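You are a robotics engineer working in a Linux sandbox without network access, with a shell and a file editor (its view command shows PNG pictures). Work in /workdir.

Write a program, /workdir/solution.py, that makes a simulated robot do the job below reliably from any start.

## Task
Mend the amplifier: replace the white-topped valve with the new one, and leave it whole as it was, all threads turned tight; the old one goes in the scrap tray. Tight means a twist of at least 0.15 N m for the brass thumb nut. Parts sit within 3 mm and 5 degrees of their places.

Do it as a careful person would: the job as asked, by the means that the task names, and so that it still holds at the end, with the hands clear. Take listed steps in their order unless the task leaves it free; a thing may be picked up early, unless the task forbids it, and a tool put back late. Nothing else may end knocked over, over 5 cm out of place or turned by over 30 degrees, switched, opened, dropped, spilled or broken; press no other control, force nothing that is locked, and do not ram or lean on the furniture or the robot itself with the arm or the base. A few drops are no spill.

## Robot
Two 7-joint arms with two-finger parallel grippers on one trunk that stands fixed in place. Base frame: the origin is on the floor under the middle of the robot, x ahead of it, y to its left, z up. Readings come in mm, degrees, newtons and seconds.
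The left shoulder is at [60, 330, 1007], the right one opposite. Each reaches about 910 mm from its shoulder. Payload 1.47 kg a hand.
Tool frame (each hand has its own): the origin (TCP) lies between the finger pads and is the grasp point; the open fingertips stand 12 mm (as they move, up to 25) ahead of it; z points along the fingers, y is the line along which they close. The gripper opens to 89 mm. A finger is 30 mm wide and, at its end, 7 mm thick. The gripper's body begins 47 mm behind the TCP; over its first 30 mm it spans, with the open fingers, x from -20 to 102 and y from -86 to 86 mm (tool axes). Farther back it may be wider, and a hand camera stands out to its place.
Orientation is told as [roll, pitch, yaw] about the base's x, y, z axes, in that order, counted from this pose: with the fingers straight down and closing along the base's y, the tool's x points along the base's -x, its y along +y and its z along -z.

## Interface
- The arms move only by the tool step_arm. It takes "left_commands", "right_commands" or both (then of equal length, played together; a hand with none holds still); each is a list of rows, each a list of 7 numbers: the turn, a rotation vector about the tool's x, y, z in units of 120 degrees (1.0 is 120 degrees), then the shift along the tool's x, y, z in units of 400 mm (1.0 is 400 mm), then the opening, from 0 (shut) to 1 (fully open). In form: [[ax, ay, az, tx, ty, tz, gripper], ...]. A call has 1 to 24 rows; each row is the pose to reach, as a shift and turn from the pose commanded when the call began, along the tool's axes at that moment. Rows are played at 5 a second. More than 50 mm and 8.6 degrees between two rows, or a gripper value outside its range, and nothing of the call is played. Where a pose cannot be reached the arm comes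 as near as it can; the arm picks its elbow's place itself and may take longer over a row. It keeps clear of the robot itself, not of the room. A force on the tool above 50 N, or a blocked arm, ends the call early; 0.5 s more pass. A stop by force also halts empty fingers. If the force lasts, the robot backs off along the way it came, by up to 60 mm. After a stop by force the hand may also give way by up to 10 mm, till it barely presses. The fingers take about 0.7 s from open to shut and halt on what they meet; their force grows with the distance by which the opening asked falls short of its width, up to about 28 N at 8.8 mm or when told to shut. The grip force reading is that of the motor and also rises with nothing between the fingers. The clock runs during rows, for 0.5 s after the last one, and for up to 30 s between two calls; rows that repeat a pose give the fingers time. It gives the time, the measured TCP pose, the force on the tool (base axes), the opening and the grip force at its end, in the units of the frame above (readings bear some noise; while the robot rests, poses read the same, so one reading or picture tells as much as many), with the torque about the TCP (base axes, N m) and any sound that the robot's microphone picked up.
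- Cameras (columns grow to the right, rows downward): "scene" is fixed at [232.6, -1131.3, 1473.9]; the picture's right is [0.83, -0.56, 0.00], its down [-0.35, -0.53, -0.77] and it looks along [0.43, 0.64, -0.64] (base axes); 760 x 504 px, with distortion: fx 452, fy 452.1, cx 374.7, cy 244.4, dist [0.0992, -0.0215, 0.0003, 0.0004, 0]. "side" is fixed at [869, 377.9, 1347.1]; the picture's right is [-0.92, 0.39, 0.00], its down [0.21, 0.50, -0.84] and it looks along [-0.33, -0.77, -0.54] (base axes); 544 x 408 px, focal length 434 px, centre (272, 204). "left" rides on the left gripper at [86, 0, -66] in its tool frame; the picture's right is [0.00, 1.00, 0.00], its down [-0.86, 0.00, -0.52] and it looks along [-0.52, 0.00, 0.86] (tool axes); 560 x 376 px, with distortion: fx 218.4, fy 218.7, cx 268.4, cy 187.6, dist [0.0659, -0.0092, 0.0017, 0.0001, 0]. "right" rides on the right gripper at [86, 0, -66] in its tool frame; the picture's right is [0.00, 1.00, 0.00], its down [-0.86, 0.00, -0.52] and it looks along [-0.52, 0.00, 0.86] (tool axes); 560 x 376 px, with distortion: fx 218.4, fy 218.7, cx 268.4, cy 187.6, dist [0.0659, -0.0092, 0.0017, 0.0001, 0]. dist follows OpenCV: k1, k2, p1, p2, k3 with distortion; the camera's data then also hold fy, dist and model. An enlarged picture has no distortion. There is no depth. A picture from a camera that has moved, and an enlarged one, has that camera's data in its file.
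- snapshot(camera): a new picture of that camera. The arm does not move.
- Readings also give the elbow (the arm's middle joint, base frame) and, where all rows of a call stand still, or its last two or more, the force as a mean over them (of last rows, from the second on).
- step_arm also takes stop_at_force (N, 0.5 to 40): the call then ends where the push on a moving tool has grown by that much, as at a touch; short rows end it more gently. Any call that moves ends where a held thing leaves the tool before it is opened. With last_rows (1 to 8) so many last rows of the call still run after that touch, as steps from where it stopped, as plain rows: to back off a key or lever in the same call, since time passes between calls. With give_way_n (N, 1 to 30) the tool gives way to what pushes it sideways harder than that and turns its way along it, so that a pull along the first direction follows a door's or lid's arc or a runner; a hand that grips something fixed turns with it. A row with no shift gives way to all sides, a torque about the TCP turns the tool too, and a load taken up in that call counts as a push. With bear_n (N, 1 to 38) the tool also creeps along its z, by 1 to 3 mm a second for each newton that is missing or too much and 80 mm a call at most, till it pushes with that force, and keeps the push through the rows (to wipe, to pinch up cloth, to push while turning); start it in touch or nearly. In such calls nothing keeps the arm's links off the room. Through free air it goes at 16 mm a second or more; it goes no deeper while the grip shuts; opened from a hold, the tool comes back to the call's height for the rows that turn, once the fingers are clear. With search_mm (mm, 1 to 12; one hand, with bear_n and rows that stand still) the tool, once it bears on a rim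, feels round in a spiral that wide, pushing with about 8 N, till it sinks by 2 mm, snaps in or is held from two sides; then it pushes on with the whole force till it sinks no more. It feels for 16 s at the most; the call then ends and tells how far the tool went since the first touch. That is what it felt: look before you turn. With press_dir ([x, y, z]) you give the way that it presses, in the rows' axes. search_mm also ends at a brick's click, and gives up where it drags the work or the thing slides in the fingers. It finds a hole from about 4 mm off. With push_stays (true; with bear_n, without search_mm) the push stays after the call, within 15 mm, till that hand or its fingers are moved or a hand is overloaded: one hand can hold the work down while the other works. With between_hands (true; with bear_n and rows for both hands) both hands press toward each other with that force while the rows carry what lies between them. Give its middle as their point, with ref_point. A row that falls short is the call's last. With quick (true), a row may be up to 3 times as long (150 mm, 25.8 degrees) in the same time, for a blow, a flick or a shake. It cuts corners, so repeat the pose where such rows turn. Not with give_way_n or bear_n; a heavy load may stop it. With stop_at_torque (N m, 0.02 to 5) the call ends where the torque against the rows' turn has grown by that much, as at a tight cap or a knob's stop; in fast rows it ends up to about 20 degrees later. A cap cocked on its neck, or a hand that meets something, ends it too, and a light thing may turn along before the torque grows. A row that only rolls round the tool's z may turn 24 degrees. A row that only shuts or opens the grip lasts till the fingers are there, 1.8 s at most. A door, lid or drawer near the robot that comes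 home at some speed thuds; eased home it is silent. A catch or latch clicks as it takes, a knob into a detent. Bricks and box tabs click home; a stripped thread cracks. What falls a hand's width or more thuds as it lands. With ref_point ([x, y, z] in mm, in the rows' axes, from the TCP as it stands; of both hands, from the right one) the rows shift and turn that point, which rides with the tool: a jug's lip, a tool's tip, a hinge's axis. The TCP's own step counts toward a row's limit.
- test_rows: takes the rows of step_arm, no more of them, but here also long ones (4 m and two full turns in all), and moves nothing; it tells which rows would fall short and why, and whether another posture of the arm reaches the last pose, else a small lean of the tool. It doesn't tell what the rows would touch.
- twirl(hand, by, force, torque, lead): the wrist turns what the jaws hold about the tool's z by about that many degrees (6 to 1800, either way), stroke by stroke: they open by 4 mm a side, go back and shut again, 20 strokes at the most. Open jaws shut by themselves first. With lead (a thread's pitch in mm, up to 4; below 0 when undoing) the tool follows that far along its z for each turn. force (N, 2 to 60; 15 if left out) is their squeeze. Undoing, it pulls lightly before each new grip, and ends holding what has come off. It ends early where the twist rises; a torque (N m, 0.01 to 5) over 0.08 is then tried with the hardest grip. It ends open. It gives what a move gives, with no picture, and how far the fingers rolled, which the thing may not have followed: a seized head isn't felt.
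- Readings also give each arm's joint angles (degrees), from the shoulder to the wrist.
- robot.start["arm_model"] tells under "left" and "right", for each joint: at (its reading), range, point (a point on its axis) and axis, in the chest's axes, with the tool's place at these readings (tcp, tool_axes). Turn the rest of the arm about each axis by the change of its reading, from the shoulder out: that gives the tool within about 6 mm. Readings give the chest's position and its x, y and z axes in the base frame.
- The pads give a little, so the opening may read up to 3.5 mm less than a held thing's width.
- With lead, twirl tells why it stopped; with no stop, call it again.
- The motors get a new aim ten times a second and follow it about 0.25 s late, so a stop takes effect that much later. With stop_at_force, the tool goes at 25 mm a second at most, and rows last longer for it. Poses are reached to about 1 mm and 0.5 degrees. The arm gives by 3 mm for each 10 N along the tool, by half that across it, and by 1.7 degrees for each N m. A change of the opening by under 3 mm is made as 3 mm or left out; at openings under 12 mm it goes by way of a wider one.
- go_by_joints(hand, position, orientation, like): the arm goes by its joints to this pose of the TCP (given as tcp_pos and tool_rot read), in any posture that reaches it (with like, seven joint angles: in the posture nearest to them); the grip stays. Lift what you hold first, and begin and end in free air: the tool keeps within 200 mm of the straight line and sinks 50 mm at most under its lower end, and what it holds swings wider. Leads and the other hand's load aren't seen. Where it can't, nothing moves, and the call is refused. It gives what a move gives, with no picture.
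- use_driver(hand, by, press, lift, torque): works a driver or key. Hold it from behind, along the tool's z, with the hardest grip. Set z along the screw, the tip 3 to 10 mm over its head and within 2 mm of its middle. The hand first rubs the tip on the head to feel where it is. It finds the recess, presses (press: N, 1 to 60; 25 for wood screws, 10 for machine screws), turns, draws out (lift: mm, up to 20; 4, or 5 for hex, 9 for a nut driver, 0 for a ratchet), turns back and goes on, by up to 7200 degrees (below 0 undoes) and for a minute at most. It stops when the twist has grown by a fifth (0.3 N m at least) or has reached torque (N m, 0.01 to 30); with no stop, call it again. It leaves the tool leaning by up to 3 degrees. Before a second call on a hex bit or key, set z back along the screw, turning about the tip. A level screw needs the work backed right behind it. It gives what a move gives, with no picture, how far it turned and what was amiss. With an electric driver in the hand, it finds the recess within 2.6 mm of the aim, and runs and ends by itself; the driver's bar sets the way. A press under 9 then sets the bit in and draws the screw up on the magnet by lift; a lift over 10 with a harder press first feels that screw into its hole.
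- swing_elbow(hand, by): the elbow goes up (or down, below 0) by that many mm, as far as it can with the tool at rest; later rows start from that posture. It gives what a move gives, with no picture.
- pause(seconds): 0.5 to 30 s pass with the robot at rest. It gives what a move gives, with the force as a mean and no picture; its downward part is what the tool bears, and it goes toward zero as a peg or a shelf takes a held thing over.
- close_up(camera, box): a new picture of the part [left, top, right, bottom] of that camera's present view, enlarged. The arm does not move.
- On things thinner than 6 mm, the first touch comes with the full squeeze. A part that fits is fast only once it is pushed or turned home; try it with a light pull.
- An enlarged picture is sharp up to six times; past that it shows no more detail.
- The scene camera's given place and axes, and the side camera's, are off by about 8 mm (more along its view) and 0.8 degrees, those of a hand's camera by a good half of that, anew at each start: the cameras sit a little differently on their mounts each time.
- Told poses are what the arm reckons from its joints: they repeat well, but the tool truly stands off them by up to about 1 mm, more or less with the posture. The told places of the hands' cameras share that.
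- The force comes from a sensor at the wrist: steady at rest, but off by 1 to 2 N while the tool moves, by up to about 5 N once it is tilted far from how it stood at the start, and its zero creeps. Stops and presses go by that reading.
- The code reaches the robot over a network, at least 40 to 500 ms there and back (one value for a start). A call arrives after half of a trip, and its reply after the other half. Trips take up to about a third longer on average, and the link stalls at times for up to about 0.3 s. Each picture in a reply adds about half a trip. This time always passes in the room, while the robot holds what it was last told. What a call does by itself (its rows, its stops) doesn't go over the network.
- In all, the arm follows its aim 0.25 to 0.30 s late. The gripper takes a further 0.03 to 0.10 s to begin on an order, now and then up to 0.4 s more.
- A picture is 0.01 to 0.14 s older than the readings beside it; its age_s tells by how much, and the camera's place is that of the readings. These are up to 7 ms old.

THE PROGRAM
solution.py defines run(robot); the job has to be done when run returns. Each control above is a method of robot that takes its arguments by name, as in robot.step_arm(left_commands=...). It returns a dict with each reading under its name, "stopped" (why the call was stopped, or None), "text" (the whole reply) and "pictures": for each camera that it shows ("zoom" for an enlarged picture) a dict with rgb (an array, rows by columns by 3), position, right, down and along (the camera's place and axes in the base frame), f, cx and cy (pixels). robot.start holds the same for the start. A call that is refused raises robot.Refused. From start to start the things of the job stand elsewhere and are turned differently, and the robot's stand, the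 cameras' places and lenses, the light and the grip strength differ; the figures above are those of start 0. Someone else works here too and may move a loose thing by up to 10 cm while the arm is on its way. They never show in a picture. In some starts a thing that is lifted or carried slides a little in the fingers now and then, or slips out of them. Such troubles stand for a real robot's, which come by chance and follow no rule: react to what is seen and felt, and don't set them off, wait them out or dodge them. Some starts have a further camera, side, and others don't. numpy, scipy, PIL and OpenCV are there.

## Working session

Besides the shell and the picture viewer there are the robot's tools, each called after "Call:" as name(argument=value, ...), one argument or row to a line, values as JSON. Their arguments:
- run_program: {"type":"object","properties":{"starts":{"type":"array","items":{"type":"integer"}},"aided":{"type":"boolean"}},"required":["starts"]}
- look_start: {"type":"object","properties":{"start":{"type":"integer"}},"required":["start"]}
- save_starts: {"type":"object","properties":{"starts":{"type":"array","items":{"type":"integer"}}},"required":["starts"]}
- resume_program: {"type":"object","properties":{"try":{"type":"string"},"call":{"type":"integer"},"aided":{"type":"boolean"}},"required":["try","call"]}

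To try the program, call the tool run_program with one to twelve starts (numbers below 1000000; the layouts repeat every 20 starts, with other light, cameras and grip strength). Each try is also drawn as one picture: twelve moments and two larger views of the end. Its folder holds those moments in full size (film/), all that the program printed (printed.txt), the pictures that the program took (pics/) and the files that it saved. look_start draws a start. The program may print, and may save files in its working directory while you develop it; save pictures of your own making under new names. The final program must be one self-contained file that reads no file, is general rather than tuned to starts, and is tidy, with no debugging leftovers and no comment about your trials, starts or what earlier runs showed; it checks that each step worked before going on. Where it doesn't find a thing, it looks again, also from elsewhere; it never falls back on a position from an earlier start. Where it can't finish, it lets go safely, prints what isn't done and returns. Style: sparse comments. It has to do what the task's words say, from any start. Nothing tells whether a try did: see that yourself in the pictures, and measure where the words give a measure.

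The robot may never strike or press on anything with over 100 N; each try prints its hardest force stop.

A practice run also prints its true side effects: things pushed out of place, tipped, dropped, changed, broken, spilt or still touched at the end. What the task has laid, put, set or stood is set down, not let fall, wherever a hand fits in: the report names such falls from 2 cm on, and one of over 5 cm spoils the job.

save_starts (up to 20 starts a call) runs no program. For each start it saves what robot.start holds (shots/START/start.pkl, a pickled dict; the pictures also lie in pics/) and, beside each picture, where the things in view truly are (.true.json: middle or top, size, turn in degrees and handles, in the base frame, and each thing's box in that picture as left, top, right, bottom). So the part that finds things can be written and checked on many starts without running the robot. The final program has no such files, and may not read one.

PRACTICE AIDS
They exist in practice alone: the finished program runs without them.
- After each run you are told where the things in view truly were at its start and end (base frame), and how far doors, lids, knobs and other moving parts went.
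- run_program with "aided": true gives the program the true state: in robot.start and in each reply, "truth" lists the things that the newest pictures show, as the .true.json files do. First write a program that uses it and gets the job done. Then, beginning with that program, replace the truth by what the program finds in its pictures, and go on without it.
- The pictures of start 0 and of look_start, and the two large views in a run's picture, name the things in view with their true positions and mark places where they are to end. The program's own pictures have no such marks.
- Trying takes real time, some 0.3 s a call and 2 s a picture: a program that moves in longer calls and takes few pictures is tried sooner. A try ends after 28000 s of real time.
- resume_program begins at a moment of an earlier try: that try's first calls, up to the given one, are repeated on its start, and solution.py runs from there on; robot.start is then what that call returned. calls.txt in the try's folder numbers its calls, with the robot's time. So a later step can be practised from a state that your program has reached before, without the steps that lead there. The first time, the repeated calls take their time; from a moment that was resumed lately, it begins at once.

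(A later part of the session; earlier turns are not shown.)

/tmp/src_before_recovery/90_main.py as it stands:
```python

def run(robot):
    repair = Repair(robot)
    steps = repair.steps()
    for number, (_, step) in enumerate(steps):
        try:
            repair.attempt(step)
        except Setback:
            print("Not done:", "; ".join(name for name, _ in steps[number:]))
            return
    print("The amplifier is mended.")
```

```bash
cd /workdir && cat src/50_hand.py
```

```text
# ---------------------------------------------------------------- moving a hand

HOVER = 45


class Hand:
    def __init__(self, robot, name, obstacles):
        self.robot, self.name, self.obstacles = robot, name, obstacles
        self.chain = Chain(robot.start["arm_model"][name], np.array(robot.start["chest position"]))
        self.camera, self.calibrated, self.offsets = CAMERA, False, []
        self.held = None
        self.read(robot.start)
        self.aim, self.jaws = self.pose, JAWS

    @property
    def load(self):
        return placed(self.held.offset, self.held.balls) if self.held else NOTHING

    @property
    def holds(self):
        return abs(self.opening - self.held.width) < 5

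    def check_hold(self):
        if self.held and not self.holds:
            raise Setback(f"the {self.held.name} slipped out of the fingers")

    def above(self, goal):
        return pos(self.pose @ self.held.offset)[2] - pos(goal)[2]

    def read(self, reply):
        def reading(key):
            return np.array(reply[f"{self.name}_{key}"], float)

        self.pose = shift(reading("tcp_pos"))
        self.pose[:3, :3] = Rotation.from_euler("xyz", reading("tool_rot"), degrees=True).as_matrix() @ DOWN[:3, :3]
        self.force, self.torque = reading("contact_force"), reading("wrist_torque")
        self.opening, self.joints = float(reading("opening")), reading("joint angles")
        self.stopped, self.text = reply.get("stopped") or "", reply.get("text") or ""

    def play(self, poses, jaws=None, **options):
        """Runs through absolute poses; tells whether the rows ran to their end."""
        jaws = np.broadcast_to(self.jaws if jaws is None else jaws, len(poses))
        for first in range(0, len(poses), 24):
            rows, last = [], np.zeros(3)
            for T, width in zip(poses[first:first + 24], jaws[first:]):
                step = inv(self.aim) @ T
                v = rotvec(step)
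                last = min(v, v - 360 * unit(v), key=lambda w: np.linalg.norm(w - last))
                rows.append([float(x) for x in (*last / 120, *pos(step) / 400, width / JAWS)])
            self.read(self.robot.step_arm(**{f"{self.name}_commands": rows}, **options))
            self.jaws = width
            self.aim = self.pose if self.stopped or "bear_n" in options else T
            if self.stopped:
                return False
        return True

    def line(self, goal, step=45, jaws=None, **options):
        count = int(max(gap(self.aim, goal) / step, swing(self.aim, goal) / 8)) + 1
        return self.play(between(self.aim, goal, np.minimum(np.arange(1, count + 2) / count, 1)), jaws, **options)

    def glide(self, goal, step=45, **options):
        """A straight move that begins in free air, and so can make up for a drifted aim."""
        self.true_aim()
        return self.line(goal, step, **options)

    def true_aim(self):
        drift = inv(self.aim) @ self.pose
        move, spin = pos(drift), rotvec(drift)
        self.aim = self.aim @ shift(move * (abs(move) > .7)) @ turn(spin * (abs(spin) > .35))

    def set_jaws(self, width):
        self.play([self.aim] * 2, width)

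    def press(self, force, rows, move=(0, 0, 0), **options):
        """Bears straight down, at rest or along a level move; gives how far the hand sank."""
        before, poses = pos(self.pose)[2], shift(np.outer(np.linspace(0, 1, rows), move)) @ self.aim
        self.play(poses, bear_n=force, press_dir=(-self.aim[2, :3]).tolist(), **options)
        return before - pos(self.pose)[2]

    def snapshot(self):
        reply = self.robot.snapshot(camera=self.name)
        return View(reply["pictures"][self.name], self)

    def lens(self):
        """What the camera would take in from here."""
        lens = View(self.robot.start["pictures"][self.name])
        lens.told, lens.blockers = self.pose @ self.camera, placed(self.pose, self.load)
        lens.hide_fingers(self.pose, self.opening)
        return lens

    def close_up(self, points):
        """An enlarged picture of these points."""
        lens = self.lens()
        uv = np.clip(lens.pixels(points), 0, lens.size)
        half = max(np.ptp(uv[:, 0]) / 2, np.ptp(uv[:, 1]) * .75, 47) * np.array([1, 2 / 3])
        half = np.minimum(half, lens.size / 2)
        middle = np.clip((uv.min(0) + uv.max(0)) / 2, half, lens.size - half)
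        reply = self.robot.close_up(camera=self.name, box=[int(round(x)) for x in (*middle - half, *middle + half)])
        return View(reply["pictures"]["zoom"], self)

    def room(self, T, q, opening, prisms, load=NOTHING):
        """Clearance of hand, arm and load from things, and from the bench."""
        balls = np.concatenate([placed(T, np.vstack([hand_balls(opening), load])), self.chain.place(q)[1]], -2)
        return clearance(balls, prisms), headroom(balls)

    def rate(self, T, opening, prisms, margin=.5, load=NOTHING):
        """What stacked poses cost; infinite where they are out of reach or come too near to something."""
        q, cost = self.chain.solve(T)
        fine = np.isfinite(cost)
        if fine.any():
            room, height = self.room(T[fine], q[fine], opening, prisms, load)
            cost[fine] += np.where(np.minimum(room, height) > margin, 4 * np.exp(-room / 8), np.inf)
        return cost

    def access(self, T, opening, prisms):
        """The same for poses that must also be reached from behind and from above."""
        cost = self.rate(T, opening, prisms)
        for hover in (back(T, HOVER), up(HOVER) @ T):
            fine = np.isfinite(cost)
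            if fine.any():
                cost[fine] += self.rate(hover[fine], opening, prisms, 1.5) / 4
        return cost

    def vantages(self, point, distance, tilt, bearing, prisms):
        """Poses that show a point from about this distance, tilt and bearing, the best first."""
        bearings, tilts, rolls, extra = grid(bearing + circle(20), np.arange(0, 71, 10), circle(20), [0, 25, 70])
        rays = shift(point) @ about(Z, bearings) @ about(Y, tilts) @ about(Z, rolls)
        T = rays @ up(distance + extra) @ DOWN @ inv(CAMERA @ about(X, 18 if self.held else 0))
        sight = placed(rays, np.array([[0, 0, z, 4] for z in range(15, 150, 15)]))
        screens = [prism for prism in prisms if beside(*point[:2], prism) > 8]
        cost = (slant(T @ DOWN) / 30 + slant(inv(about(Z, bearing) @ about(Y, tilt)) @ rays) / 12 + extra / 20
                + 4 * (clearance(sight, screens) < 0))
        likely = np.argsort(cost)[:3000]
        cost = cost[likely] + self.rate(T[likely], self.opening, prisms, 26, self.load)
        return T[likely][np.argsort(cost)[:min(np.isfinite(cost).sum(), 8)]]

    def face(self, point, distance, tilt=0, bearing=0):
        poses = self.vantages(point, distance, tilt, bearing, self.obstacles(self))
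        return any(self.travel(T, insist=False) for T in poses)

    def overlook(self, hover, points):
        """Goes to a pose beside the hover from which neither fingers nor load hide the points."""
        offsets = lattice([-70, -35, 0, 35, 70], [-70, -35, 0, 35, 70], [0, 15, 45])
        T = shift(offsets) @ hover
        seen = self.lens().sees(apply(self.pose @ inv(T), points)).mean(-1)
        cost = self.rate(T, self.opening, self.obstacles(self), 12, self.load) / 4 - 8 * np.minimum(seen, .85)
        cost += np.linalg.norm(offsets, axis=1) / 50
        self.travel(T[cost.argmin()] if cost.min() < np.inf else hover)

    def park(self):
        self.travel(self.hub(-28, 290))

    def line_is_free(self, A, B, prisms, margin):
        """Whether a straight move keeps the margin; near its ends it may be as tight as they are."""
        T = between(A, B, np.linspace(0, 1, int(max(gap(A, B) / 16, swing(A, B) / 8, 9))))
        q, cost = self.chain.solve(T)
        if not np.isfinite(cost[1:]).all() or abs(np.diff(q[1:], axis=0)).max() > 25:
            return False
        room = np.minimum(*self.room(T, q, self.opening, prisms, self.load))
        tight = [room[end] - .5 + .1 * np.linalg.norm(pos(T - T[end])[:, :2], axis=1) for end in (0, -1)]
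        return (room >= np.minimum(np.minimum(*tight), margin)).all()

    def stages(self, T, prisms):
        """Poses in free air that a straight move joins to T, with their joint angles and costs."""
        found = []
        for height in (0, 35, 70, 110, 160, 220):
            offsets = np.vstack([[0, 0, height], ring(70, height, np.arange(0, 360, 45)),
                                 unit((self.chain.shoulder - pos(T)) * [1, 1, 0]) * 150 + height * Z])
            S = shift(offsets) @ T
            q, cost = self.chain.solve(S)
            room = np.minimum(*self.room(S, q, self.opening, prisms, self.load))
            cost = np.where(room > 28, cost * 5 + np.hypot(*offsets[:, :2].T) + height, np.inf)
            free = (i for i in np.argsort(cost) if cost[i] < np.inf and self.line_is_free(T, S[i], prisms, 6))
            found += [(S[i], q[i], cost[i]) for i in itertools.islice(free, 3)]
        return found

    def hub(self, inward, radius):
        shoulder = self.chain.shoulder
        return shift(shoulder) @ about(Z, -np.sign(shoulder[1]) * inward) @ flat(radius, 0, 150, 180) @ DOWN

    def hubs(self):
        """Roomy poses in front of the robot, as stages."""
        T = self.hub(*grid([-15, 10, 35, 60], [290, 420]))
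        return [hub for hub in zip(T, *self.chain.solve(T)) if hub[2] < np.inf]

    def travel(self, goal, insist=True):
        """Goes to a pose in free air, clear of all that is known; tells whether there was a way."""
        if gap(self.pose, goal) < 1.5 and swing(self.pose, goal) < 1:
            return True
        prisms = self.obstacles(self)
        if not (self.arch(goal, prisms) or self.detour(goal, prisms)):
            if insist:
                raise Setback(f"there is no free way for the {self.name} hand")
            return False
        if not self.stopped and (gap(self.pose, goal) > 1.5 or swing(self.pose, goal) > 1):
            self.glide(goal)
        self.check_hold()
        if self.stopped or gap(self.pose, goal) > 4:
            raise Setback(f"the {self.name} hand did not get where it was sent")
        return True

    def arch(self, goal, prisms):
        """Goes straight, or else up, across and down, if the goal is near enough for that."""
        start = self.pose
        farthest, widest = (480, 170) if self.held else (260, 60)
        if gap(start, goal) > farthest or swing(start, goal) > widest or abs(self.joints[2]) > 20:
            return False
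        tops = max(pos(start)[2], pos(goal)[2]) + np.array([0, 20, 45, 80])
        for way in [[]] + [[up(top - pos(T)[2]) @ T for T in (start, goal)] for top in tops]:
            legs = [(A, B) for A, B in zip([start] + way, way + [goal]) if gap(A, B) + swing(A, B) > 1]
            if all(self.line_is_free(A, B, prisms, 12) for A, B in legs):
                for _, B in legs:
                    if not self.glide(B):
                        break
                return True
        return False

    def link(self, starts, ends, prisms):
        """The cheapest pair of stages between which the joints can move freely."""
        for start, end in sorted(itertools.product(starts, ends), key=lambda pair: pair[0][2] + pair[1][2]):
            path = np.linspace(start[1], end[1], 25)
            room, height = self.room(self.chain.place(path)[0], path, self.opening, prisms, self.load)
            if room.min() > 25 and height.min() > max(min(height[0], height[-1], 80) - 10, 25):
                return start, end
        return None

    def detour(self, goal, prisms):
        """Goes by the joints from a free pose near here to one near the goal, checked from the true posture."""
        ends = self.stages(goal, prisms)
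        for _ in range(6):
            q, cost = self.chain.solve(self.pose[None])
            drift = self.joints - q[0] if cost[0] < np.inf else 0
            starts = [(T, self.joints if gap(T, self.pose) < 1 else q + drift, cost)
                      for T, q, cost in self.stages(self.pose, prisms)] or [(self.pose, self.joints, 0)]
            direct = self.link(starts, ends, prisms)
            pair = direct or self.link(starts, [hub for hub in self.hubs() if self.link([hub], ends, prisms)], prisms)
            if not pair:
                return False
            if gap(pair[0][0], self.pose) > 1:
                self.glide(pair[0][0])
            else:
                self.by_joints(*pair[1][:2])
                if direct:
                    return True
            if self.stopped:
                return True
        return False

    def by_joints(self, goal, q, splits=3):
        """The robot picks a way of its own for a move that sags or bulges much, so such moves go in parts."""
        path = pos(self.chain.place(np.linspace(self.joints, q, 21))[0])
        bulge = np.linalg.norm(path - np.linspace(path[0], path[-1], 21), axis=1).max()
        if not splits or bulge < 160 and path[[0, -1], 2].min() - path[:, 2].min() < 30:
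            angles = Rotation.from_matrix((goal @ DOWN)[:3, :3]).as_euler("xyz", degrees=True)
            try:
                self.read(self.robot.go_by_joints(hand=self.name, position=pos(goal).tolist(),
                                                  orientation=angles.tolist(), like=q.tolist()))
                self.aim = self.pose if self.stopped else goal
                return
            except self.robot.Refused:
                if not splits:
                    raise
        halfway = (self.joints + q) / 2
        self.by_joints(self.chain.place(halfway)[0], halfway, splits - 1)
        if not self.stopped:
            self.by_joints(goal, q, splits - 1)
```

```bash
cd /workdir && cat src/60_workshop.py
```

```text
# ---------------------------------------------------------------- finding, taking and setting down

Route = collections.namedtuple("Route", "cost hand place grip goal")
NO_ROUTE = Route(np.inf, None, None, None, None)
AWKWARD = 14
PLAN = np.meshgrid(np.arange(-200, 1200, 10.), np.arange(-1200, 1200, 10.), indexing="ij")
LOOKOUTS = (300, 20, 180, 220), (330, 30, 70, 280), (350, 30, -70, 400), (420, 10, 0, 900)


class Workshop:
    def __init__(self, robot):
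        self.robot, self.working, self.blocked, self.reserved = robot, None, [], []
        self.hands = [Hand(robot, name, self.obstacles) for name in ("left", "right")]
        self.amp, self.leaflet = Amplifier("amplifier"), Leaflet("leaflet")
        self.tray, self.holder, self.bar = Tray("scrap tray"), Holder("valve holder"), Bar("bar")
        self.nuts = [Nut("first nut"), Nut("second nut")]
        self.old, self.kept, self.new = Valve("old valve", white=True), Valve("sound valve"), Valve("new valve")
        self.socket = Socket("socket")
        self.things = [self.amp, self.leaflet, self.tray, self.holder, self.socket, self.bar, *self.nuts,
                       self.old, self.kept, self.new]
        owners = {hand.name: hand for hand in self.hands}
        self.views = [View(picture, owners.get(camera)) for camera, picture in robot.start["pictures"].items()]
        self.fixed = [camera for camera in robot.start["pictures"] if camera not in owners]

    def standing(self, but=None):
        return [thing for thing in self.things if thing is not but and thing.offset is not None and not thing.in_hand]

    def obstacles(self, hand=None, but=None):
        prisms = [prism for thing in self.standing(but) for prism in thing.prisms()]
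        return prisms + [(*pos(other.pose)[:2], 0, 0, 0, 115, 2000) for other in self.hands if hand not in (None, other)]

    def switch(self, hand):
        if hand is not self.working:
            self.hands[hand is self.hands[0]].park()
            self.working = hand
        return hand

    def use(self, hand):
        """Readies a hand for exact work."""
        if not self.switch(hand).calibrated and not self.calibrate(hand):
            raise Setback("the amplifier is no longer in its place")
        return hand

    def observer(self, point):
        """The hand that holds something, or else the one that is best placed to look at a point."""
        return min(self.hands, key=lambda h: (not h.held, np.linalg.norm(point - h.chain.shoulder) - 130 * h.calibrated))

    def calibrate(self, hand):
        """Finds the amplifier from four sides, and with it how the hand's camera sits; tells whether it could."""
        amp, views = self.amp, []
        if not self.switch(hand).held:
            hand.set_jaws(JAWS)
        point = apply(amp.pose, [[0, 0, 110]])[0]
        for side in (-120, -40, 40, 120):
            if hand.face(point, 230, 25, azimuth(point - hand.chain.shoulder) + side):
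                views.append(hand.snapshot())
        if len(views) < 3:
            raise Setback(f"the {hand.name} hand gets no view of the amplifier")
        for reach, angle, step in ((50, 18, 5), (125, 36, 6)):
            shifts, turns = lattice(span(reach, step), span(reach, step), [0]), about(Z, span(angle, step / 2.5))
            rough = best(scan(views, amp.outline, amp.pose, shifts, turns, step + 1), amp.pose)[0]
            T = self.bundle(hand, views, rough)
            if T is not None:
                if not amp.sure or gap(T, amp.pose) > 3:
                    amp.put(T)
                hand.calibrated = amp.sure = True
                self.views += views
                return True
        amp.sure = False
        return False

    def bundle(self, hand, views, rough):
        """Fits the amplifier's pose to all views at once, and the mount of a camera that is not yet known."""
        def place(p):
            hand.camera = known @ shift(p[:3]) @ turn(p[3:6])
            return rough @ flat(p[6], p[7], 0, p[8])

        outline, known, traces = self.amp.outline, hand.camera, []
        for view in views:
            T = best(locate(view, outline, up(z) @ rough, (12, 12, 0, 0, 0, 4)) for z in span(16, 8))[0]
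            T = refine(view, outline, T, (5, 5, 8, 0, 0, 2), (3, 2, 1.2))[0]
            traces.append(Trace(view, outline, T))
            traces[-1].match(T, 1)
        p, spread = np.zeros(9), np.r_[np.array([3, 3, 8, .4, .4, .4]) / (1000 if hand.calibrated else 1), 20, 20, 5]
        for noise in (8, 4, 2, 1, .4):
            p = solve_pose(traces, place, p, spread, noise)
        for reach in (1.5, 1):
            traces = [Trace(view, outline, place(p)) for view in views]
            for trace in traces:
                trace.match(place(p), reach)
            p = solve_pose(traces, place, p, spread, .4)
        T = place(p)
        if sorted(trace.support(T) for trace in traces)[-3] > self.amp.least_support:
            return T
        hand.camera = known
        return None

    def confirm(self, thing, view, reach=7):
        pose, support = thing.fit(view, reach)
        twins = [other for other in self.standing(thing) if type(other) is type(thing) and other.sure]
        thing.sure = support > thing.least_support and all(gap(other.pose, pose) > 14 for other in twins)
        if thing.sure:
            thing.put(pose, thing.parent)
        return thing.sure

    def inspect(self, hand, thing, reach=7):
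        return self.confirm(thing, hand.close_up(thing.extent(reach + 8)), reach)

    def screened(self, hand, thing):
        """Whether the amplifier's parts hide a loose thing from a hand's camera."""
        sight = np.linspace(pos(thing.pose) + 8 * Z, pos(hand.pose @ hand.camera), 20)
        return thing.parent is None and (sight[:, 2] < ground(*sight[:, :2].T, self.amp.prisms())).any()

    def need(self, *things):
        for thing in things:
            if not thing.sure:
                self.find(thing)

    def find(self, thing):
        """Looks for a thing where it last sat, then on the bench, then for its having toppled."""
        if thing is self.amp and self.calibrate(self.observer(pos(thing.pose))):
            return
        parent, offset = (thing.parent, thing.offset) if thing.parent else thing.perch or (None, None)
        if parent and not self.recognise(parent):
            self.find(parent)
        if parent and self.perched(thing, thing.seated(parent.pose @ offset), parent) or self.search(thing):
            return
        if not (parent and self.perched(thing, thing.toppled(parent.pose @ offset))):
            raise Setback(f"the {thing.name} was not found")

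    def glances(self, point, distance, tilt, extent, subject):
        """Enlarged views of a point from two sides, in which the other things are masked."""
        hand = self.use(self.observer(point))
        for side, more in ((180, 0), (60, 12)):
            if hand.face(point, distance, tilt + more, side + azimuth(point - hand.chain.shoulder)):
                yield self.masked(hand.close_up(extent), subject)

    def masked(self, view, subject):
        view.blockers = np.vstack([view.blockers] + [placed(other.pose, other.balls) for other in self.standing(subject)
                                                     if other.sure and other is not subject.parent])
        return view

    def recognise(self, thing, reach=7):
        """Whether a thing is within reach of where it is thought to be."""
        for view in self.glances(pos(thing.pose), thing.viewing, thing.obliquity, thing.extent(reach + 16), thing):
            if reach > 7:
                thing.put(thing.fit(view, reach)[0], thing.parent)
            if self.confirm(thing, view, 7 if reach == 7 else 3):
                return True
        return False

    def perched(self, thing, guesses, parent=None):
        if not guesses:
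            return False
        poses = np.array([pose for pose, _ in guesses])
        extent = apply(poses @ inv(thing.pose), thing.extent(22)).reshape(-1, 3)
        for view in self.glances(pos(poses).mean(0), thing.viewing + 20, 25, extent, thing):
            pose, support = best(locate(view, thing.outline, pose, spread) for pose, spread in guesses)
            if support > thing.least_support:
                thing.put(pose, parent)
                thing.sure, thing.propped = True, parent is None
                return True
        return False

    def lookouts(self, point):
        """Views of the bench round a point, from ever farther off, each with the radius that it is good for."""
        for distance, tilt, side, radius in LOOKOUTS:
            hand = self.switch(self.observer(point))
            if hand.face(point, distance, tilt, side + azimuth(point - hand.chain.shoulder)):
                self.views.append(hand.snapshot())
                yield self.views[-1], radius
        for camera in self.fixed:
            yield View(self.robot.snapshot(camera=camera)["pictures"][camera]), 900

    def search(self, thing):
        if not thing.patches or thing is self.amp and self.working.held:
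            return False
        before, last = copy.copy(thing), flat(*pos(thing.pose)[:2], BENCH)
        views, avoid, props, refuted = [], [], [], []
        for other in self.standing(thing):
            if other.sure and other.parent is not thing:
                (avoid if thing.shuns(other) else props).extend(other.prisms())
        for view, radius in self.lookouts(pos(last)):
            views.append(view if thing is self.amp else self.masked(view, thing))
            for group, barred in ((views[-1:], []), (views, refuted)):
                spots = seek(group, thing.patches, thing.turns, around(pos(last), radius), 3 if radius < 300 else 5,
                             avoid + barred, props if isinstance(thing, Nut) else ())
                spot, score = thing.likeliest(spots, views[-1])
                if score > .3:
                    thing.lose(spot)
                    thing.propped = thing is self.new and gap(spot, self.holder.pose) < 95
                    if self.calibrate(self.observer(pos(spot))) if thing is self.amp else self.recognise(thing, 14):
                        return True
                    vars(thing).update(vars(before))
                    refuted.append((*pos(spot)[:2], 0, 0, 0, 30, 2000))
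        return False

    def bench_map(self):
        """How far each place of the floor plan lies inside the bench's edge, and from all that is not bare bench."""
        bare = (overhead(self.views, "bench", *PLAN, BENCH) > .45).astype(np.uint8)
        broad = cv2.morphologyEx(bare, cv2.MORPH_OPEN, np.ones((4, 4)))
        covered = np.uint8(beside(*PLAN, self.amp.prisms()[0]) < 60)
        labels = cv2.connectedComponents(broad | covered)[1]
        outline = cv2.convexHull(cv2.findNonZero(broad * (labels == labels[covered > 0][0])))
        top = cv2.fillConvexPoly(np.zeros_like(bare), outline, 1)
        return [10 * cv2.distanceTransform(mask, cv2.DIST_L2, 5) for mask in (top, bare)]

    def reaches(self, x, y):
        return np.array([np.hypot(x - hand.chain.shoulder[0], y - hand.chain.shoulder[1]) for hand in self.hands])

    def footing(self, thing, poses):
        """What it costs to leave a thing in these poses: bare bench in easy reach, far from the edge and others, is best."""
        balls = placed(poses, thing.balls) * [1, 1, 0, 1]
        cells = (balls[..., 1::-1] - [PLAN[1].min(), PLAN[0].min()]) / 10
        edge, blank = ((sample(distances, cells) - balls[..., 3]).min(-1) for distances in self.bench_map())
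        doubtful = [] if self.amp.sure else [self.amp.box(0, 0, 86, 151, 70, 0)]
        room = clearance(balls, self.obstacles(but=thing) + self.blocked + doubtful + self.reserved * isinstance(thing, Nut))
        cost = gap(poses, thing.pose) / 100 + (np.maximum(self.reaches(*pos(poses).T[:2]).min(0).T - 640, 0) / 60) ** 2
        cost += np.where((edge > 25) & (blank > 12) & (room > 22), 0, np.inf)
        for distance, wanted in ((edge, 120), (room, 70), (clearance(balls, self.holder.prisms()), 90)):
            cost += 9 * (1 - np.minimum(distance / wanted, 1)) ** 2
        return cost

    def spots(self, thing, count=14):
        """The best free places on the bench for each hand, and what each costs."""
        x, y = (values[::2, ::2] for values in PLAN)
        reaches = self.reaches(x, y)
        near = (reaches.min(0) < 780) & (self.bench_map()[1][::2, ::2] > 25)
        T = flat(x[near][:, None], y[near][:, None], BENCH, thing.headings)
        cost, chosen = self.footing(thing, T @ thing.resting), np.zeros(len(T), bool)
        for reach in reaches[:, near]:
            rank = cost.min(1) + np.maximum(reach - 700, 0) / 12
            for _ in range(count):
                i = rank.argmin()
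                chosen[i], rank[gap(T[:, 0], T[i, 0]) < 35] = True, np.inf
        fine = chosen[:, None] & np.isfinite(cost)
        if not fine.any():
            if not thing.in_hand:
                list(self.lookouts(pos(thing.pose) * [1, 1, 0] + BENCH * Z))
            raise Setback(f"there is no room on the bench for the {thing.name}")
        return T[fine], cost[fine]

    def storage(self, thing):
        """The best route to a free place on the bench."""
        return self.route(thing, *thing.layings(*self.spots(thing)))

    def reserve(self, thing):
        """Keeps nuts off the place where a thing would best be stored."""
        stored, goal = copy.copy(thing), self.storage(thing).goal
        stored.put(thing.pose if goal is None else goal)
        self.reserved = stored.prisms()

    def routes(self, thing, places, goals, costs=0, grips=None, hands=None):
        """For each of the places, the cheapest way to take a thing there and bring it to one of the goals."""
        prisms, found = self.obstacles(but=thing), [NO_ROUTE] * len(places)
        poses, extra = grips or thing.grips(places[0])
        moves = swing(places[:, None], goals) / 120 + costs
        for hand in hands or self.hands:
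            take = hand.access(places[:, None] @ poses, thing.gape, prisms) + extra
            take += (hand is not self.working) + 2 * (not hand.calibrated)
            usable = np.flatnonzero(np.isfinite(take).any(0))
            if len(usable):
                give = hand.access(goals[:, None] @ poses[usable], thing.gape, prisms)
                for i, place in enumerate(places):
                    total = take[i, usable] + give + moves[i, :, None]
                    g, k = np.unravel_index(total.argmin(), total.shape)
                    if total[g, k] < found[i].cost:
                        found[i] = Route(total[g, k], hand, place, poses[usable[k]], goals[g])
        return found

    def route(self, thing, goals, costs=0, grips=None, hands=None):
        places, hand = thing.places(), thing.parent
        if not thing.in_hand:
            return min(self.routes(thing, places, goals, costs, grips, hands), key=lambda route: route.cost)
        poses = inv(places) @ hand.pose
        total = hand.access(goals @ poses[:, None], thing.gape, self.obstacles()) + swing(places[:, None], goals) / 120 + costs
        i, g = np.unravel_index(total.argmin(), total.shape)
        return Route(total[i, g], hand, places[i], poses[i], goals[g]) if total[i, g] < np.inf else NO_ROUTE

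    def take(self, thing, route):
        """Looks from just behind the grip, then takes hold."""
        hand = route.hand
        self.use(hand)
        thing.put(route.place, thing.parent)
        hand.travel(back(thing.pose @ route.grip, HOVER))
        hand.set_jaws(thing.gape)
        if not (self.inspect(hand, thing) or self.screened(hand, thing)):
            raise Setback(f"the {thing.name} is no longer in its place")
        if thing.parent is self.amp and thing.home is not None:
            thing.home[:2, 3] = thing.offset[:2, 3]
        T = thing.pose @ route.grip
        if hand.rate(T[None], thing.gape, self.obstacles(but=thing))[0] == np.inf:
            raise Setback(f"the {thing.name} needs another grip")
        if not (hand.glide(back(T, HOVER - 5)) and hand.glide(T, stop_at_force=6)):
            thing.sure = False
            raise Setback(f"the fingers met something beside the {thing.name}")
        hand.set_jaws(0)
        thing.sure = abs(hand.opening - thing.width) <= 3.5
        if not thing.sure:
            hand.set_jaws(thing.gape)
            raise Setback(f"the fingers missed the {thing.name}")

    def lift(self, hand, thing, height=HOVER):
        start, parent = hand.aim, thing.parent
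        thing.perch = parent and (parent, thing.offset)
        thing.put(thing.pose, hand)
        hand.held, thing.offset[1, 3] = thing, 0
        if not hand.line(up(height) @ start, step=15, stop_at_force=22) and hand.holds:
            hand.line(start, step=5, stop_at_force=6)
            self.let_go(hand, thing.pose, parent)
            thing.sure = False
            raise Setback(f"the {thing.name} is stuck")
        hand.check_hold()

    def pick(self, thing, route):
        if thing.in_hand:
            thing.put(route.place, route.hand)
        else:
            self.take(thing, route)
            self.lift(route.hand, thing)
        return route.hand, route.goal

    def fetch(self, thing, goals, costs=0, grips=None, hands=None):
        """Gets a thing into a grip that suits one of the goals, if need be by way of another place."""
        for _ in range(4):
            self.need(thing)
            route = self.route(thing, goals, costs, grips, hands)
            if route.cost - np.min(costs) > AWKWARD and self.relay(thing, route, goals, costs, grips, hands):
                continue
            if route.hand:
                return self.pick(thing, route)
            if self.storage(thing).hand or not self.drag(thing):
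                break
        raise Setback(f"no hand can bring the {thing.name} where it belongs")

    def relay(self, thing, direct, *task):
        """Sets a thing down where it can be taken better, or on the way to such a place."""
        spots, costs = self.spots(thing, 9)
        for _ in range(2):
            onward = np.array([route.cost for route in self.routes(thing, spots @ thing.resting, *task)])
            fine = onward < direct.cost - 4
            if not fine.any():
                break
            task = thing.layings(spots[fine], costs[fine] + onward[fine])
            route = self.route(thing, *task)
            if route.hand:
                self.lay(*self.pick(thing, route))
                return True
        return False

    def drag(self, thing):
        """Draws a thing that no grip fits toward open bench, under the shut fingertips; tells whether it could."""
        balls, prisms = placed(thing.pose, thing.balls), self.obstacles(but=thing)
        if thing.parent or headroom(balls) > 3:
            return False
        moves = ring(np.array([[30], [55], [80]]), 0, circle(20)).reshape(-1, 3)
        swept = placed(shift(np.multiply.outer([.1, .3, .6], moves)) @ thing.pose, thing.balls)
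        costs = self.footing(thing, shift(moves) @ thing.pose)
        costs[clearance(swept, prisms).min(0) < min(clearance(balls, prisms), 5) - .5] = np.inf
        tops = apply(thing.pose, thing.crest) + thing.girth * Z
        spin, lean = grid(circle(20), [8, 22, 36, 50])
        T = shift(tops)[:, None] @ about(Z, spin) @ grip(lean, 0, 0, 0, 14)
        options = []
        for hand, i in itertools.product(self.hands, np.argsort(costs)[:8]):
            cost = hand.access(T, 0, prisms) + hand.access(shift(moves[i]) @ T, 0, prisms) + lean / 15
            cost += costs[i] + abs(thing.crest[:, 1:]).sum(1, keepdims=True) / 20
            options.append(((hand, T.reshape(-1, 4, 4)[cost.argmin()], moves[i]), -cost.min()))
        (hand, T, move), merit = best(options)
        if merit == -np.inf:
            return False
        self.use(hand)
        hand.travel(up(HOVER) @ T)
        hand.set_jaws(0)
        thing.sure = False
        if hand.glide(up(12) @ T, step=10, stop_at_force=6) and not hand.line(up(-6) @ T, step=4, stop_at_force=3):
            hand.press(4, 16, move)
            thing.put(shift(move) @ thing.pose)
        hand.glide(up(HOVER) @ hand.pose, step=10)
        self.recognise(thing, 14)
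        return True

    def store(self, thing):
        """Sees to it that a thing rests on the bench, the right way up."""
        for _ in range(6):
            self.need(thing)
            if thing.stored:
                return
            route = self.storage(thing)
            if route.hand:
                self.lay(*self.pick(thing, route))
            elif not self.drag(thing):
                break
        raise Setback(f"the {thing.name} could not be laid on the bench")

    def carry(self, hand, goal, height=HOVER):
        hand.travel(up(height) @ goal @ inv(hand.held.offset))

    def aim_at(self, hand, target, goal):
        """Carries over a goal, corrected by a fresh look at the thing it belongs to."""
        place = inv(target.pose) @ goal
        hand.held.perch = target, inv(target.pose) @ hand.held.settled(goal) if target is self.tray else place
        hand.overlook(up(HOVER) @ goal @ inv(hand.held.offset), target.extent(0))
        if not (self.inspect(hand, target) or self.recognise(target)):
            self.find(target)
            raise Moved(f"the {target.name} was not in its place")
        self.carry(hand, target.pose @ place)
        return target.pose @ place

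    def let_go(self, hand, pose, parent=None, thing=None):
        thing, hand.held = thing or hand.held, None
        thing.put(pose, parent)
        thing.perch, thing.propped = parent and (parent, thing.offset), False
        hand.set_jaws(thing.gape)
        hand.glide(back(hand.pose, HOVER), step=15)

    def lay(self, hand, goal, parent=None):
        """Lowers what the hand holds until it touches, and lets go."""
        thing = hand.held
        self.carry(hand, goal)
        T = goal @ inv(thing.offset)
        free = hand.glide(up(16) @ T, step=5, stop_at_force=8) and hand.line(up(-16) @ T, step=4, stop_at_force=3)
        if hand.holds and 9 < hand.above(goal) < 25:
            hand.press(6, 6)
        if free or not hand.holds or hand.above(goal) > 14:
            self.blocked += thing.prisms()
            raise Setback(f"the {thing.name} did not come down on its place")
        self.let_go(hand, thing.settled(goal), parent)
        self.inspect(hand, thing, 20)

    def touch(self, hand, goal, entry):
        """Lowers what the hand holds until it meets something, at most entry above the goal."""
        T, slide = goal @ inv(hand.held.offset), hand.held.slide
        if hand.glide(up(entry + slide + 6) @ T, step=10, stop_at_force=8) and hand.play([hand.aim]):
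            hand.glide(up(-7) @ T, step=4, stop_at_force=4)
        if not hand.stopped or not hand.holds or hand.above(goal) > entry + slide + 4:
            raise Setback(f"the {hand.held.name} did not meet its place")

    def seat(self, hand, goal, entry, search):
        """Lowers what the hand holds into its place, feeling round if it lands on a rim."""
        self.touch(hand, goal, entry)
        if hand.above(goal) > entry / 2:
            hand.press(6, 2, search_mm=search)
            if not hand.holds or hand.above(goal) > entry / 2 + hand.held.slide * ("it sank" in hand.stopped):
                raise Setback(f"the {hand.held.name} did not go into its place")
```

```bash
cd /workdir && cat src/70_repair.py src/90_main.py
```

```text
# ---------------------------------------------------------------- the repair

PITCH, THREAD = 1.0, 6.3
TIGHT, FIRM = .22, .28
Step = collections.namedtuple("Step", "name action vital", defaults=[True])


class Wrench:
    """A hand that works a nut on its stud, within a range of angles."""

    def __init__(self, hand, nut, stud, grip, low, high):
        self.hand, self.nut, self.stud, self.grip, self.low, self.high = hand, nut, stud, grip, low, high
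        self.angle = None

    def place(self, angle, rise=0.):
        return self.stud() @ up(self.nut.height + rise) @ about(Z, angle)

    def twist(self, end, lead=0., jaws=None, **options):
        """Turns to an angle, following a thread of this lead; tells whether it got there."""
        hand, start = self.hand, self.angle
        angles = np.linspace(start, end, int(abs(end - start) / (23 if slant(self.grip @ DOWN) < .01 else 8)) + 2)
        heights = np.clip(self.nut.height + lead * (angles - start) / 360, 0, THREAD)
        ran = hand.play(self.place(angles, heights - self.nut.height) @ self.grip, jaws, **options)
        if not ran:
            middle = (start + end) / 2
            end = middle + yaw_of(inv(self.place(middle)) @ hand.pose @ inv(self.grip))
        self.angle, self.nut.height = end, np.clip(self.nut.height + lead * (end - start) / 360, 0, THREAD)
        self.nut.put(self.place(0), self.nut.parent)
        return ran

    def regrip(self, angle):
        hand = self.hand
        self.twist(self.angle, jaws=self.nut.gape)
        self.twist(angle)
        if gap(hand.pose, hand.aim) > 1.5:
            hand.glide(hand.aim)
        hand.set_jaws(0)
        if hand.stopped or abs(hand.opening - self.nut.width) > 3.5:
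            self.nut.sure = False
            raise Setback(f"the fingers missed the {self.nut.name}")

    def undo(self):
        """Turns until a light pull lifts the nut."""
        hand, self.nut.tight = self.hand, False
        for _ in range(int(3600 / (self.high - self.low)) + 1):
            self.twist(self.high, PITCH)
            if self.nut.height > THREAD - 1:
                before = pos(hand.pose)[2]
                hand.line(up(8) @ hand.aim, step=2, stop_at_force=4)
                if pos(hand.pose)[2] > before + 1.2:
                    return
            self.regrip(self.low)
        raise Setback(f"the {self.nut.name} does not come off")

    def do_up(self):
        for _ in range(int(3600 / (self.high - self.low)) + 1):
            if not self.twist(self.low, PITCH, stop_at_torque=.2) and self.tighten() > TIGHT:
                self.nut.height, self.nut.tight = 0, True
                return
            self.regrip(self.high)
        raise Setback(f"the {self.nut.name} does not get tight")

    def tighten(self):
        """Turns on in small steps; gives the greatest torque felt."""
        most = self.hand.torque[2]
        for _ in range(12):
            if most > FIRM or self.angle - 3 < self.low:
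                break
            self.twist(self.angle - 3)
            most = max(most, self.hand.torque[2])
        return most


class Repair(Workshop):
    upset = False

    def survey(self):
        if self.amp.offset is None:
            avoid = []
            for thing in (self.amp, self.leaflet, self.tray, self.holder):
                thing.put(next(seek(self.views, thing.patches, thing.turns, avoid=avoid))[0])
                avoid += thing.prisms()
            self.leaflet.sure = True
            self.bar.mount(self.amp, flat(40, 0, 150))
            for nut, y in zip(self.nuts, (82, -82)):
                nut.mount(self.amp, flat(40, y, 150))
        self.need(self.amp)
        sockets = sorted((flat(40, y, 100) for y in (-36, 36)), key=self.whiteness)
        for valve, socket in zip((self.kept, self.old), sockets):
            valve.mount(self.amp, socket)
        self.socket.mount(self.amp, sockets[1])

    def gather(self):
        self.need(self.holder)
        if self.new.offset is None:
            self.new.put(self.holder.pose @ self.new.resting)
        self.need(self.new, self.tray)
        if self.new.parent is not self.holder:
            self.into_holder()
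        self.reserve(self.bar)

    def whiteness(self, socket):
        top = apply(self.amp.pose @ socket, ring(3, 48, circle(45)))
        return np.mean([np.log(np.median(sample(view.smooth(.8), view.pixels(top))) + 9) for view in self.views[-4:]])

    def wrench(self, nut):
        """The hand, grip and range of turns with which a nut on its stud is best worked."""
        def stud():
            return self.amp.pose @ nut.home

        prisms, options, spins = self.obstacles(but=nut), [], np.arange(0, 720, 4.)
        for hand in self.hands:
            for pose, extra in zip(*nut.grips_from_above()):
                cost = hand.access(stud() @ about(Z, spins) @ pose, nut.gape, prisms)
                for fine, run in itertools.groupby(range(len(spins)), lambda i: cost[i] < np.inf):
                    run = list(run)[:80]
                    if fine and len(run) > 8:
                        total = 200 / len(run) + extra + np.mean(cost[run]) + 2 * (not hand.calibrated)
                        options.append((Wrench(hand, nut, stud, pose, spins[run[1]], spins[run[-2]]), -total))
        if not options:
            raise Setback(f"no hand can turn the {nut.name}")
        return best(options)[0]

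    def grasp(self, wrench, angle):
        wrench.angle = angle
        self.take(wrench.nut, Route(0, wrench.hand, wrench.place(angle), wrench.grip, None))

    def unscrew(self, nut):
        self.need(nut)
        if nut.parent is self.amp:
            wrench = self.wrench(nut)
            self.grasp(wrench, wrench.low)
            wrench.undo()
            nut.put(wrench.hand.pose @ inv(wrench.grip), self.amp)
            self.lift(wrench.hand, nut, 14)
            nut.height, nut.perch = THREAD, (self.amp, nut.home @ up(THREAD))
        self.store(nut)

    def take_off_bar(self):
        for nut in self.nuts:
            if nut.parent is self.amp:
                self.unscrew(nut)
        self.store(self.bar)

    def scrap(self):
        self.need(self.tray, self.old)
        if self.old.parent is not self.tray:
            beds, costs = self.tray.beds()
            hand, goal = self.fetch(self.old, *self.old.layings(self.tray.pose @ beds, costs))
            self.lay(hand, self.aim_at(hand, self.tray, goal), self.tray)

    def into_holder(self, goals=None, costs=0):
        goals = self.holder.pose @ flat(0, 0, 59.75, circle(10)) if goals is None else goals
        hand, goal = self.fetch(self.new, goals, costs)
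        self.new.keyed = False
        goal = self.aim_at(hand, self.holder, goal)
        self.seat(hand, goal, 13, 6)
        self.let_go(hand, goal, self.holder)

    def read_stripe(self, bearings):
        """Looks at the upright new valve from these sides, and again from where its stripe is, to key it."""
        valve = self.new
        hand = self.use(self.observer(pos(valve.pose)))

        def look(bearing):
            if not hand.face(apply(valve.pose, [[0, 0, -5]])[0], 165, 40, bearing):
                return None
            view = hand.close_up(valve.extent(12))
            if not self.confirm(valve, view):
                raise Setback("the new valve does not stand where it was put")
            angle = valve.stripe(view)
            if angle is None:
                return None
            valve.put(valve.pose @ about(Z, angle), valve.parent)
            return azimuth(apply(inv(valve.pose), [pos(view.pose)])[0])

        for bearing in bearings:
            obliquity = look(bearing)
            if obliquity is not None:
                if abs(obliquity) > 30:
                    look(yaw_of(valve.pose))
                valve.keyed = True
                return True
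        return False

    def key_in_holder(self):
        """Finds the stripe of the new valve; if no view shows it, the valve is turned for the next look."""
        valve = self.new
        outward = azimuth(pos(valve.pose) - self.working.chain.shoulder)
        if not self.read_stripe(outward + np.array([-110, 0, 110, 180, -55, 55])):
            valve.keyed = True
            try:
                self.into_holder(valve.pose @ about(Z, np.arange(90, 271, 15)))
            finally:
                valve.keyed = False
            raise Setback("the stripe on the new valve was not seen")

    def insert(self):
        """Stands the new valve in its holder to find its key, and brings it to the socket from there."""
        valve, goals = self.new, self.socket.pose[None]
        if not valve.keyed:
            self.need(self.holder)
            if valve.parent is not self.holder:
                self.into_holder()
            self.key_in_holder()
        if valve.parent is self.holder:
            turns = self.holder.pose @ flat(0, 0, 59.75, circle(15))
            onward = np.array([route.cost for route in self.routes(valve, turns, goals)])
            if self.route(valve, goals).cost > onward.min() + 2.5:
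                self.into_holder(turns, 3 * onward)
                self.key_in_holder()
        hand, goal = self.fetch(valve, goals)
        goal = self.aim_at(hand, self.socket, goal)
        self.press_home(hand, goal)
        self.let_go(hand, goal, self.socket)
        valve.snapped = True

    def plug_in(self):
        valve = self.new
        self.need(self.socket, valve)
        if not valve.snapped:
            self.insert()
        self.read_stripe(yaw_of(self.socket.pose) + np.array([0, -35, 35]))
        if swing(valve.pose, self.socket.pose) > valve.tolerance:
            valve.snapped, valve.tolerance = False, 5
            raise Setback("the new valve sits askew")

    def press_home(self, hand, goal):
        """Tries round the goal until the pins give under a light push, then pushes until they snap in."""
        inward = unit((hand.chain.shoulder - pos(goal)) * [1, 1, 0])  # a pushing arm bends outward
        for nudge in np.vstack([[0, 0, 0], ring(2.2, 0, circle(60))]):
            self.touch(hand, shift(nudge) @ goal, 13)
            entered = hand.press(10, 5, inward) > 1.5 or hand.above(goal) < 7.5
            if entered:
                hand.press(30, 10, 2 * inward, give_way_n=2)
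            snapped = "snap" in hand.text
            hand.press(1, 5)
            if snapped:
                return
            if entered:
                break
        raise Setback("the new valve did not snap into its socket")

    def refit_bar(self):
        bar = self.bar
        self.need(self.amp, bar)
        if bar.parent is not self.amp:
            self.store(bar)
            hand, goal = self.fetch(bar, (self.amp.pose @ bar.home)[None])
            goal = self.aim_at(hand, self.amp, goal)
            self.seat(hand, goal, 14, 4)
            self.let_go(hand, goal, self.amp)
            if not self.inspect(hand, bar, 3):
                raise Setback("the bar does not lie on its posts")

    def barred(self, nut):
        """Whether the bar alone keeps the hands from a fallen nut."""
        if not nut.aloft or self.storage(nut).hand:
            return False
        offset, self.bar.offset = self.bar.offset, None
        try:
            return self.storage(nut).hand is not None
        finally:
            self.bar.offset = offset

    def fasten(self, nuts):
        for nut in nuts:
            if not nut.tight:
                self.screw_on(nut)

    def screw_on(self, nut):
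        self.need(self.amp, nut)
        if nut.parent is not self.amp:
            if self.barred(nut):
                self.take_off_bar()
            self.store(nut)
            self.refit_bar()
        wrench = self.wrench(nut)
        hand = wrench.hand
        if nut.parent is self.amp:
            self.grasp(wrench, wrench.high)
        else:
            nut.height, wrench.angle = 6, wrench.high
            goal = wrench.place(wrench.high)
            self.fetch(nut, goal[None], 0, (wrench.grip[None], np.zeros(1)), [hand])
            goal = self.aim_at(hand, self.amp, goal)
            self.seat(hand, goal, 5, 3)
            slid, hand.held = hand.above(goal) > 2, None
            nut.put(goal, self.amp)
            if slid:
                wrench.regrip(wrench.high)
            nut.height -= 1
        wrench.do_up()
        self.let_go(hand, wrench.place(0), self.amp, nut)

    def recover(self):
        """After a setback: notes what has been lost, draws the hand back and puts down what it holds."""
        hand = self.working
        if hand is None:
            return
        hand.aim, thing = hand.pose, hand.held
        if thing and not hand.holds:
            x, y, _ = pos(thing.pose)
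            thing.lose(flat(x, y, ground(x, y, self.obstacles()), yaw_of(thing.pose)))
            hand.held = None
        if not hand.held:
            hand.set_jaws(min(max(hand.opening + 12, 34), JAWS))
        goal = up(30) @ hand.pose if hand.held else back(hand.pose, 30)
        if np.isfinite(hand.chain.solve(goal[None])[1][0]):
            hand.glide(goal, step=15, stop_at_force=25)
        hand.check_hold()
        if hand.held:
            self.put_down(thing)
        self.need(self.amp)

    def put_down(self, thing):
        if thing is self.new:
            keyed, thing.keyed = thing.keyed, False
            if keyed or self.storage(thing).hand is None:
                return self.into_holder()
        self.store(thing)

    def attempt(self, action, tries=7):
        """Tells whether an action got done, recovering after each setback."""
        for _ in range(tries):
            try:
                if self.upset:
                    self.recover()
                self.upset = False
                action()
                return True
            except (Setback, self.robot.Refused) as setback:
                self.upset = self.upset or not isinstance(setback, Moved)
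                print(f"Setback: {setback}")
        self.upset = True
        return False

    def steps(self):
        """A nut that has fallen out of reach may wait until the bar and the old valve are out of the way."""
        def for_nuts(name, action):
            return [Step(name.format(nut.name), functools.partial(action, nut), False) for nut in self.nuts]

        return [Step("find the amplifier", self.survey),
                Step("stand the new valve in its holder", self.gather),
                *for_nuts("take off the {}", self.unscrew),
                Step("take off the bar", self.take_off_bar),
                Step("put the old valve in the scrap tray", self.scrap),
                *for_nuts("have the {} at hand", self.store),
                Step("plug in the new valve", self.plug_in),
                Step("put the bar back", self.refit_bar),
                Step("tighten the second nut", lambda: self.fasten(self.nuts[1:]), False),
                Step("tighten the nuts", lambda: self.fasten(self.nuts)),
                Step("see the old valve in the scrap tray", self.scrap)]

    def clear_off(self):
        if self.working:
            self.working.park()


def run(robot):
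    repair = Repair(robot)
    left = repair.steps()
    while left and (repair.attempt(left[0].action) or not left[0].vital):
        left.pop(0)
    undone = [step.name for step in left] + ["move the hands clear"] * (not repair.attempt(repair.clear_off))
    print(f"Not done: {'; '.join(undone)}." if undone else "The amplifier is mended.")
```

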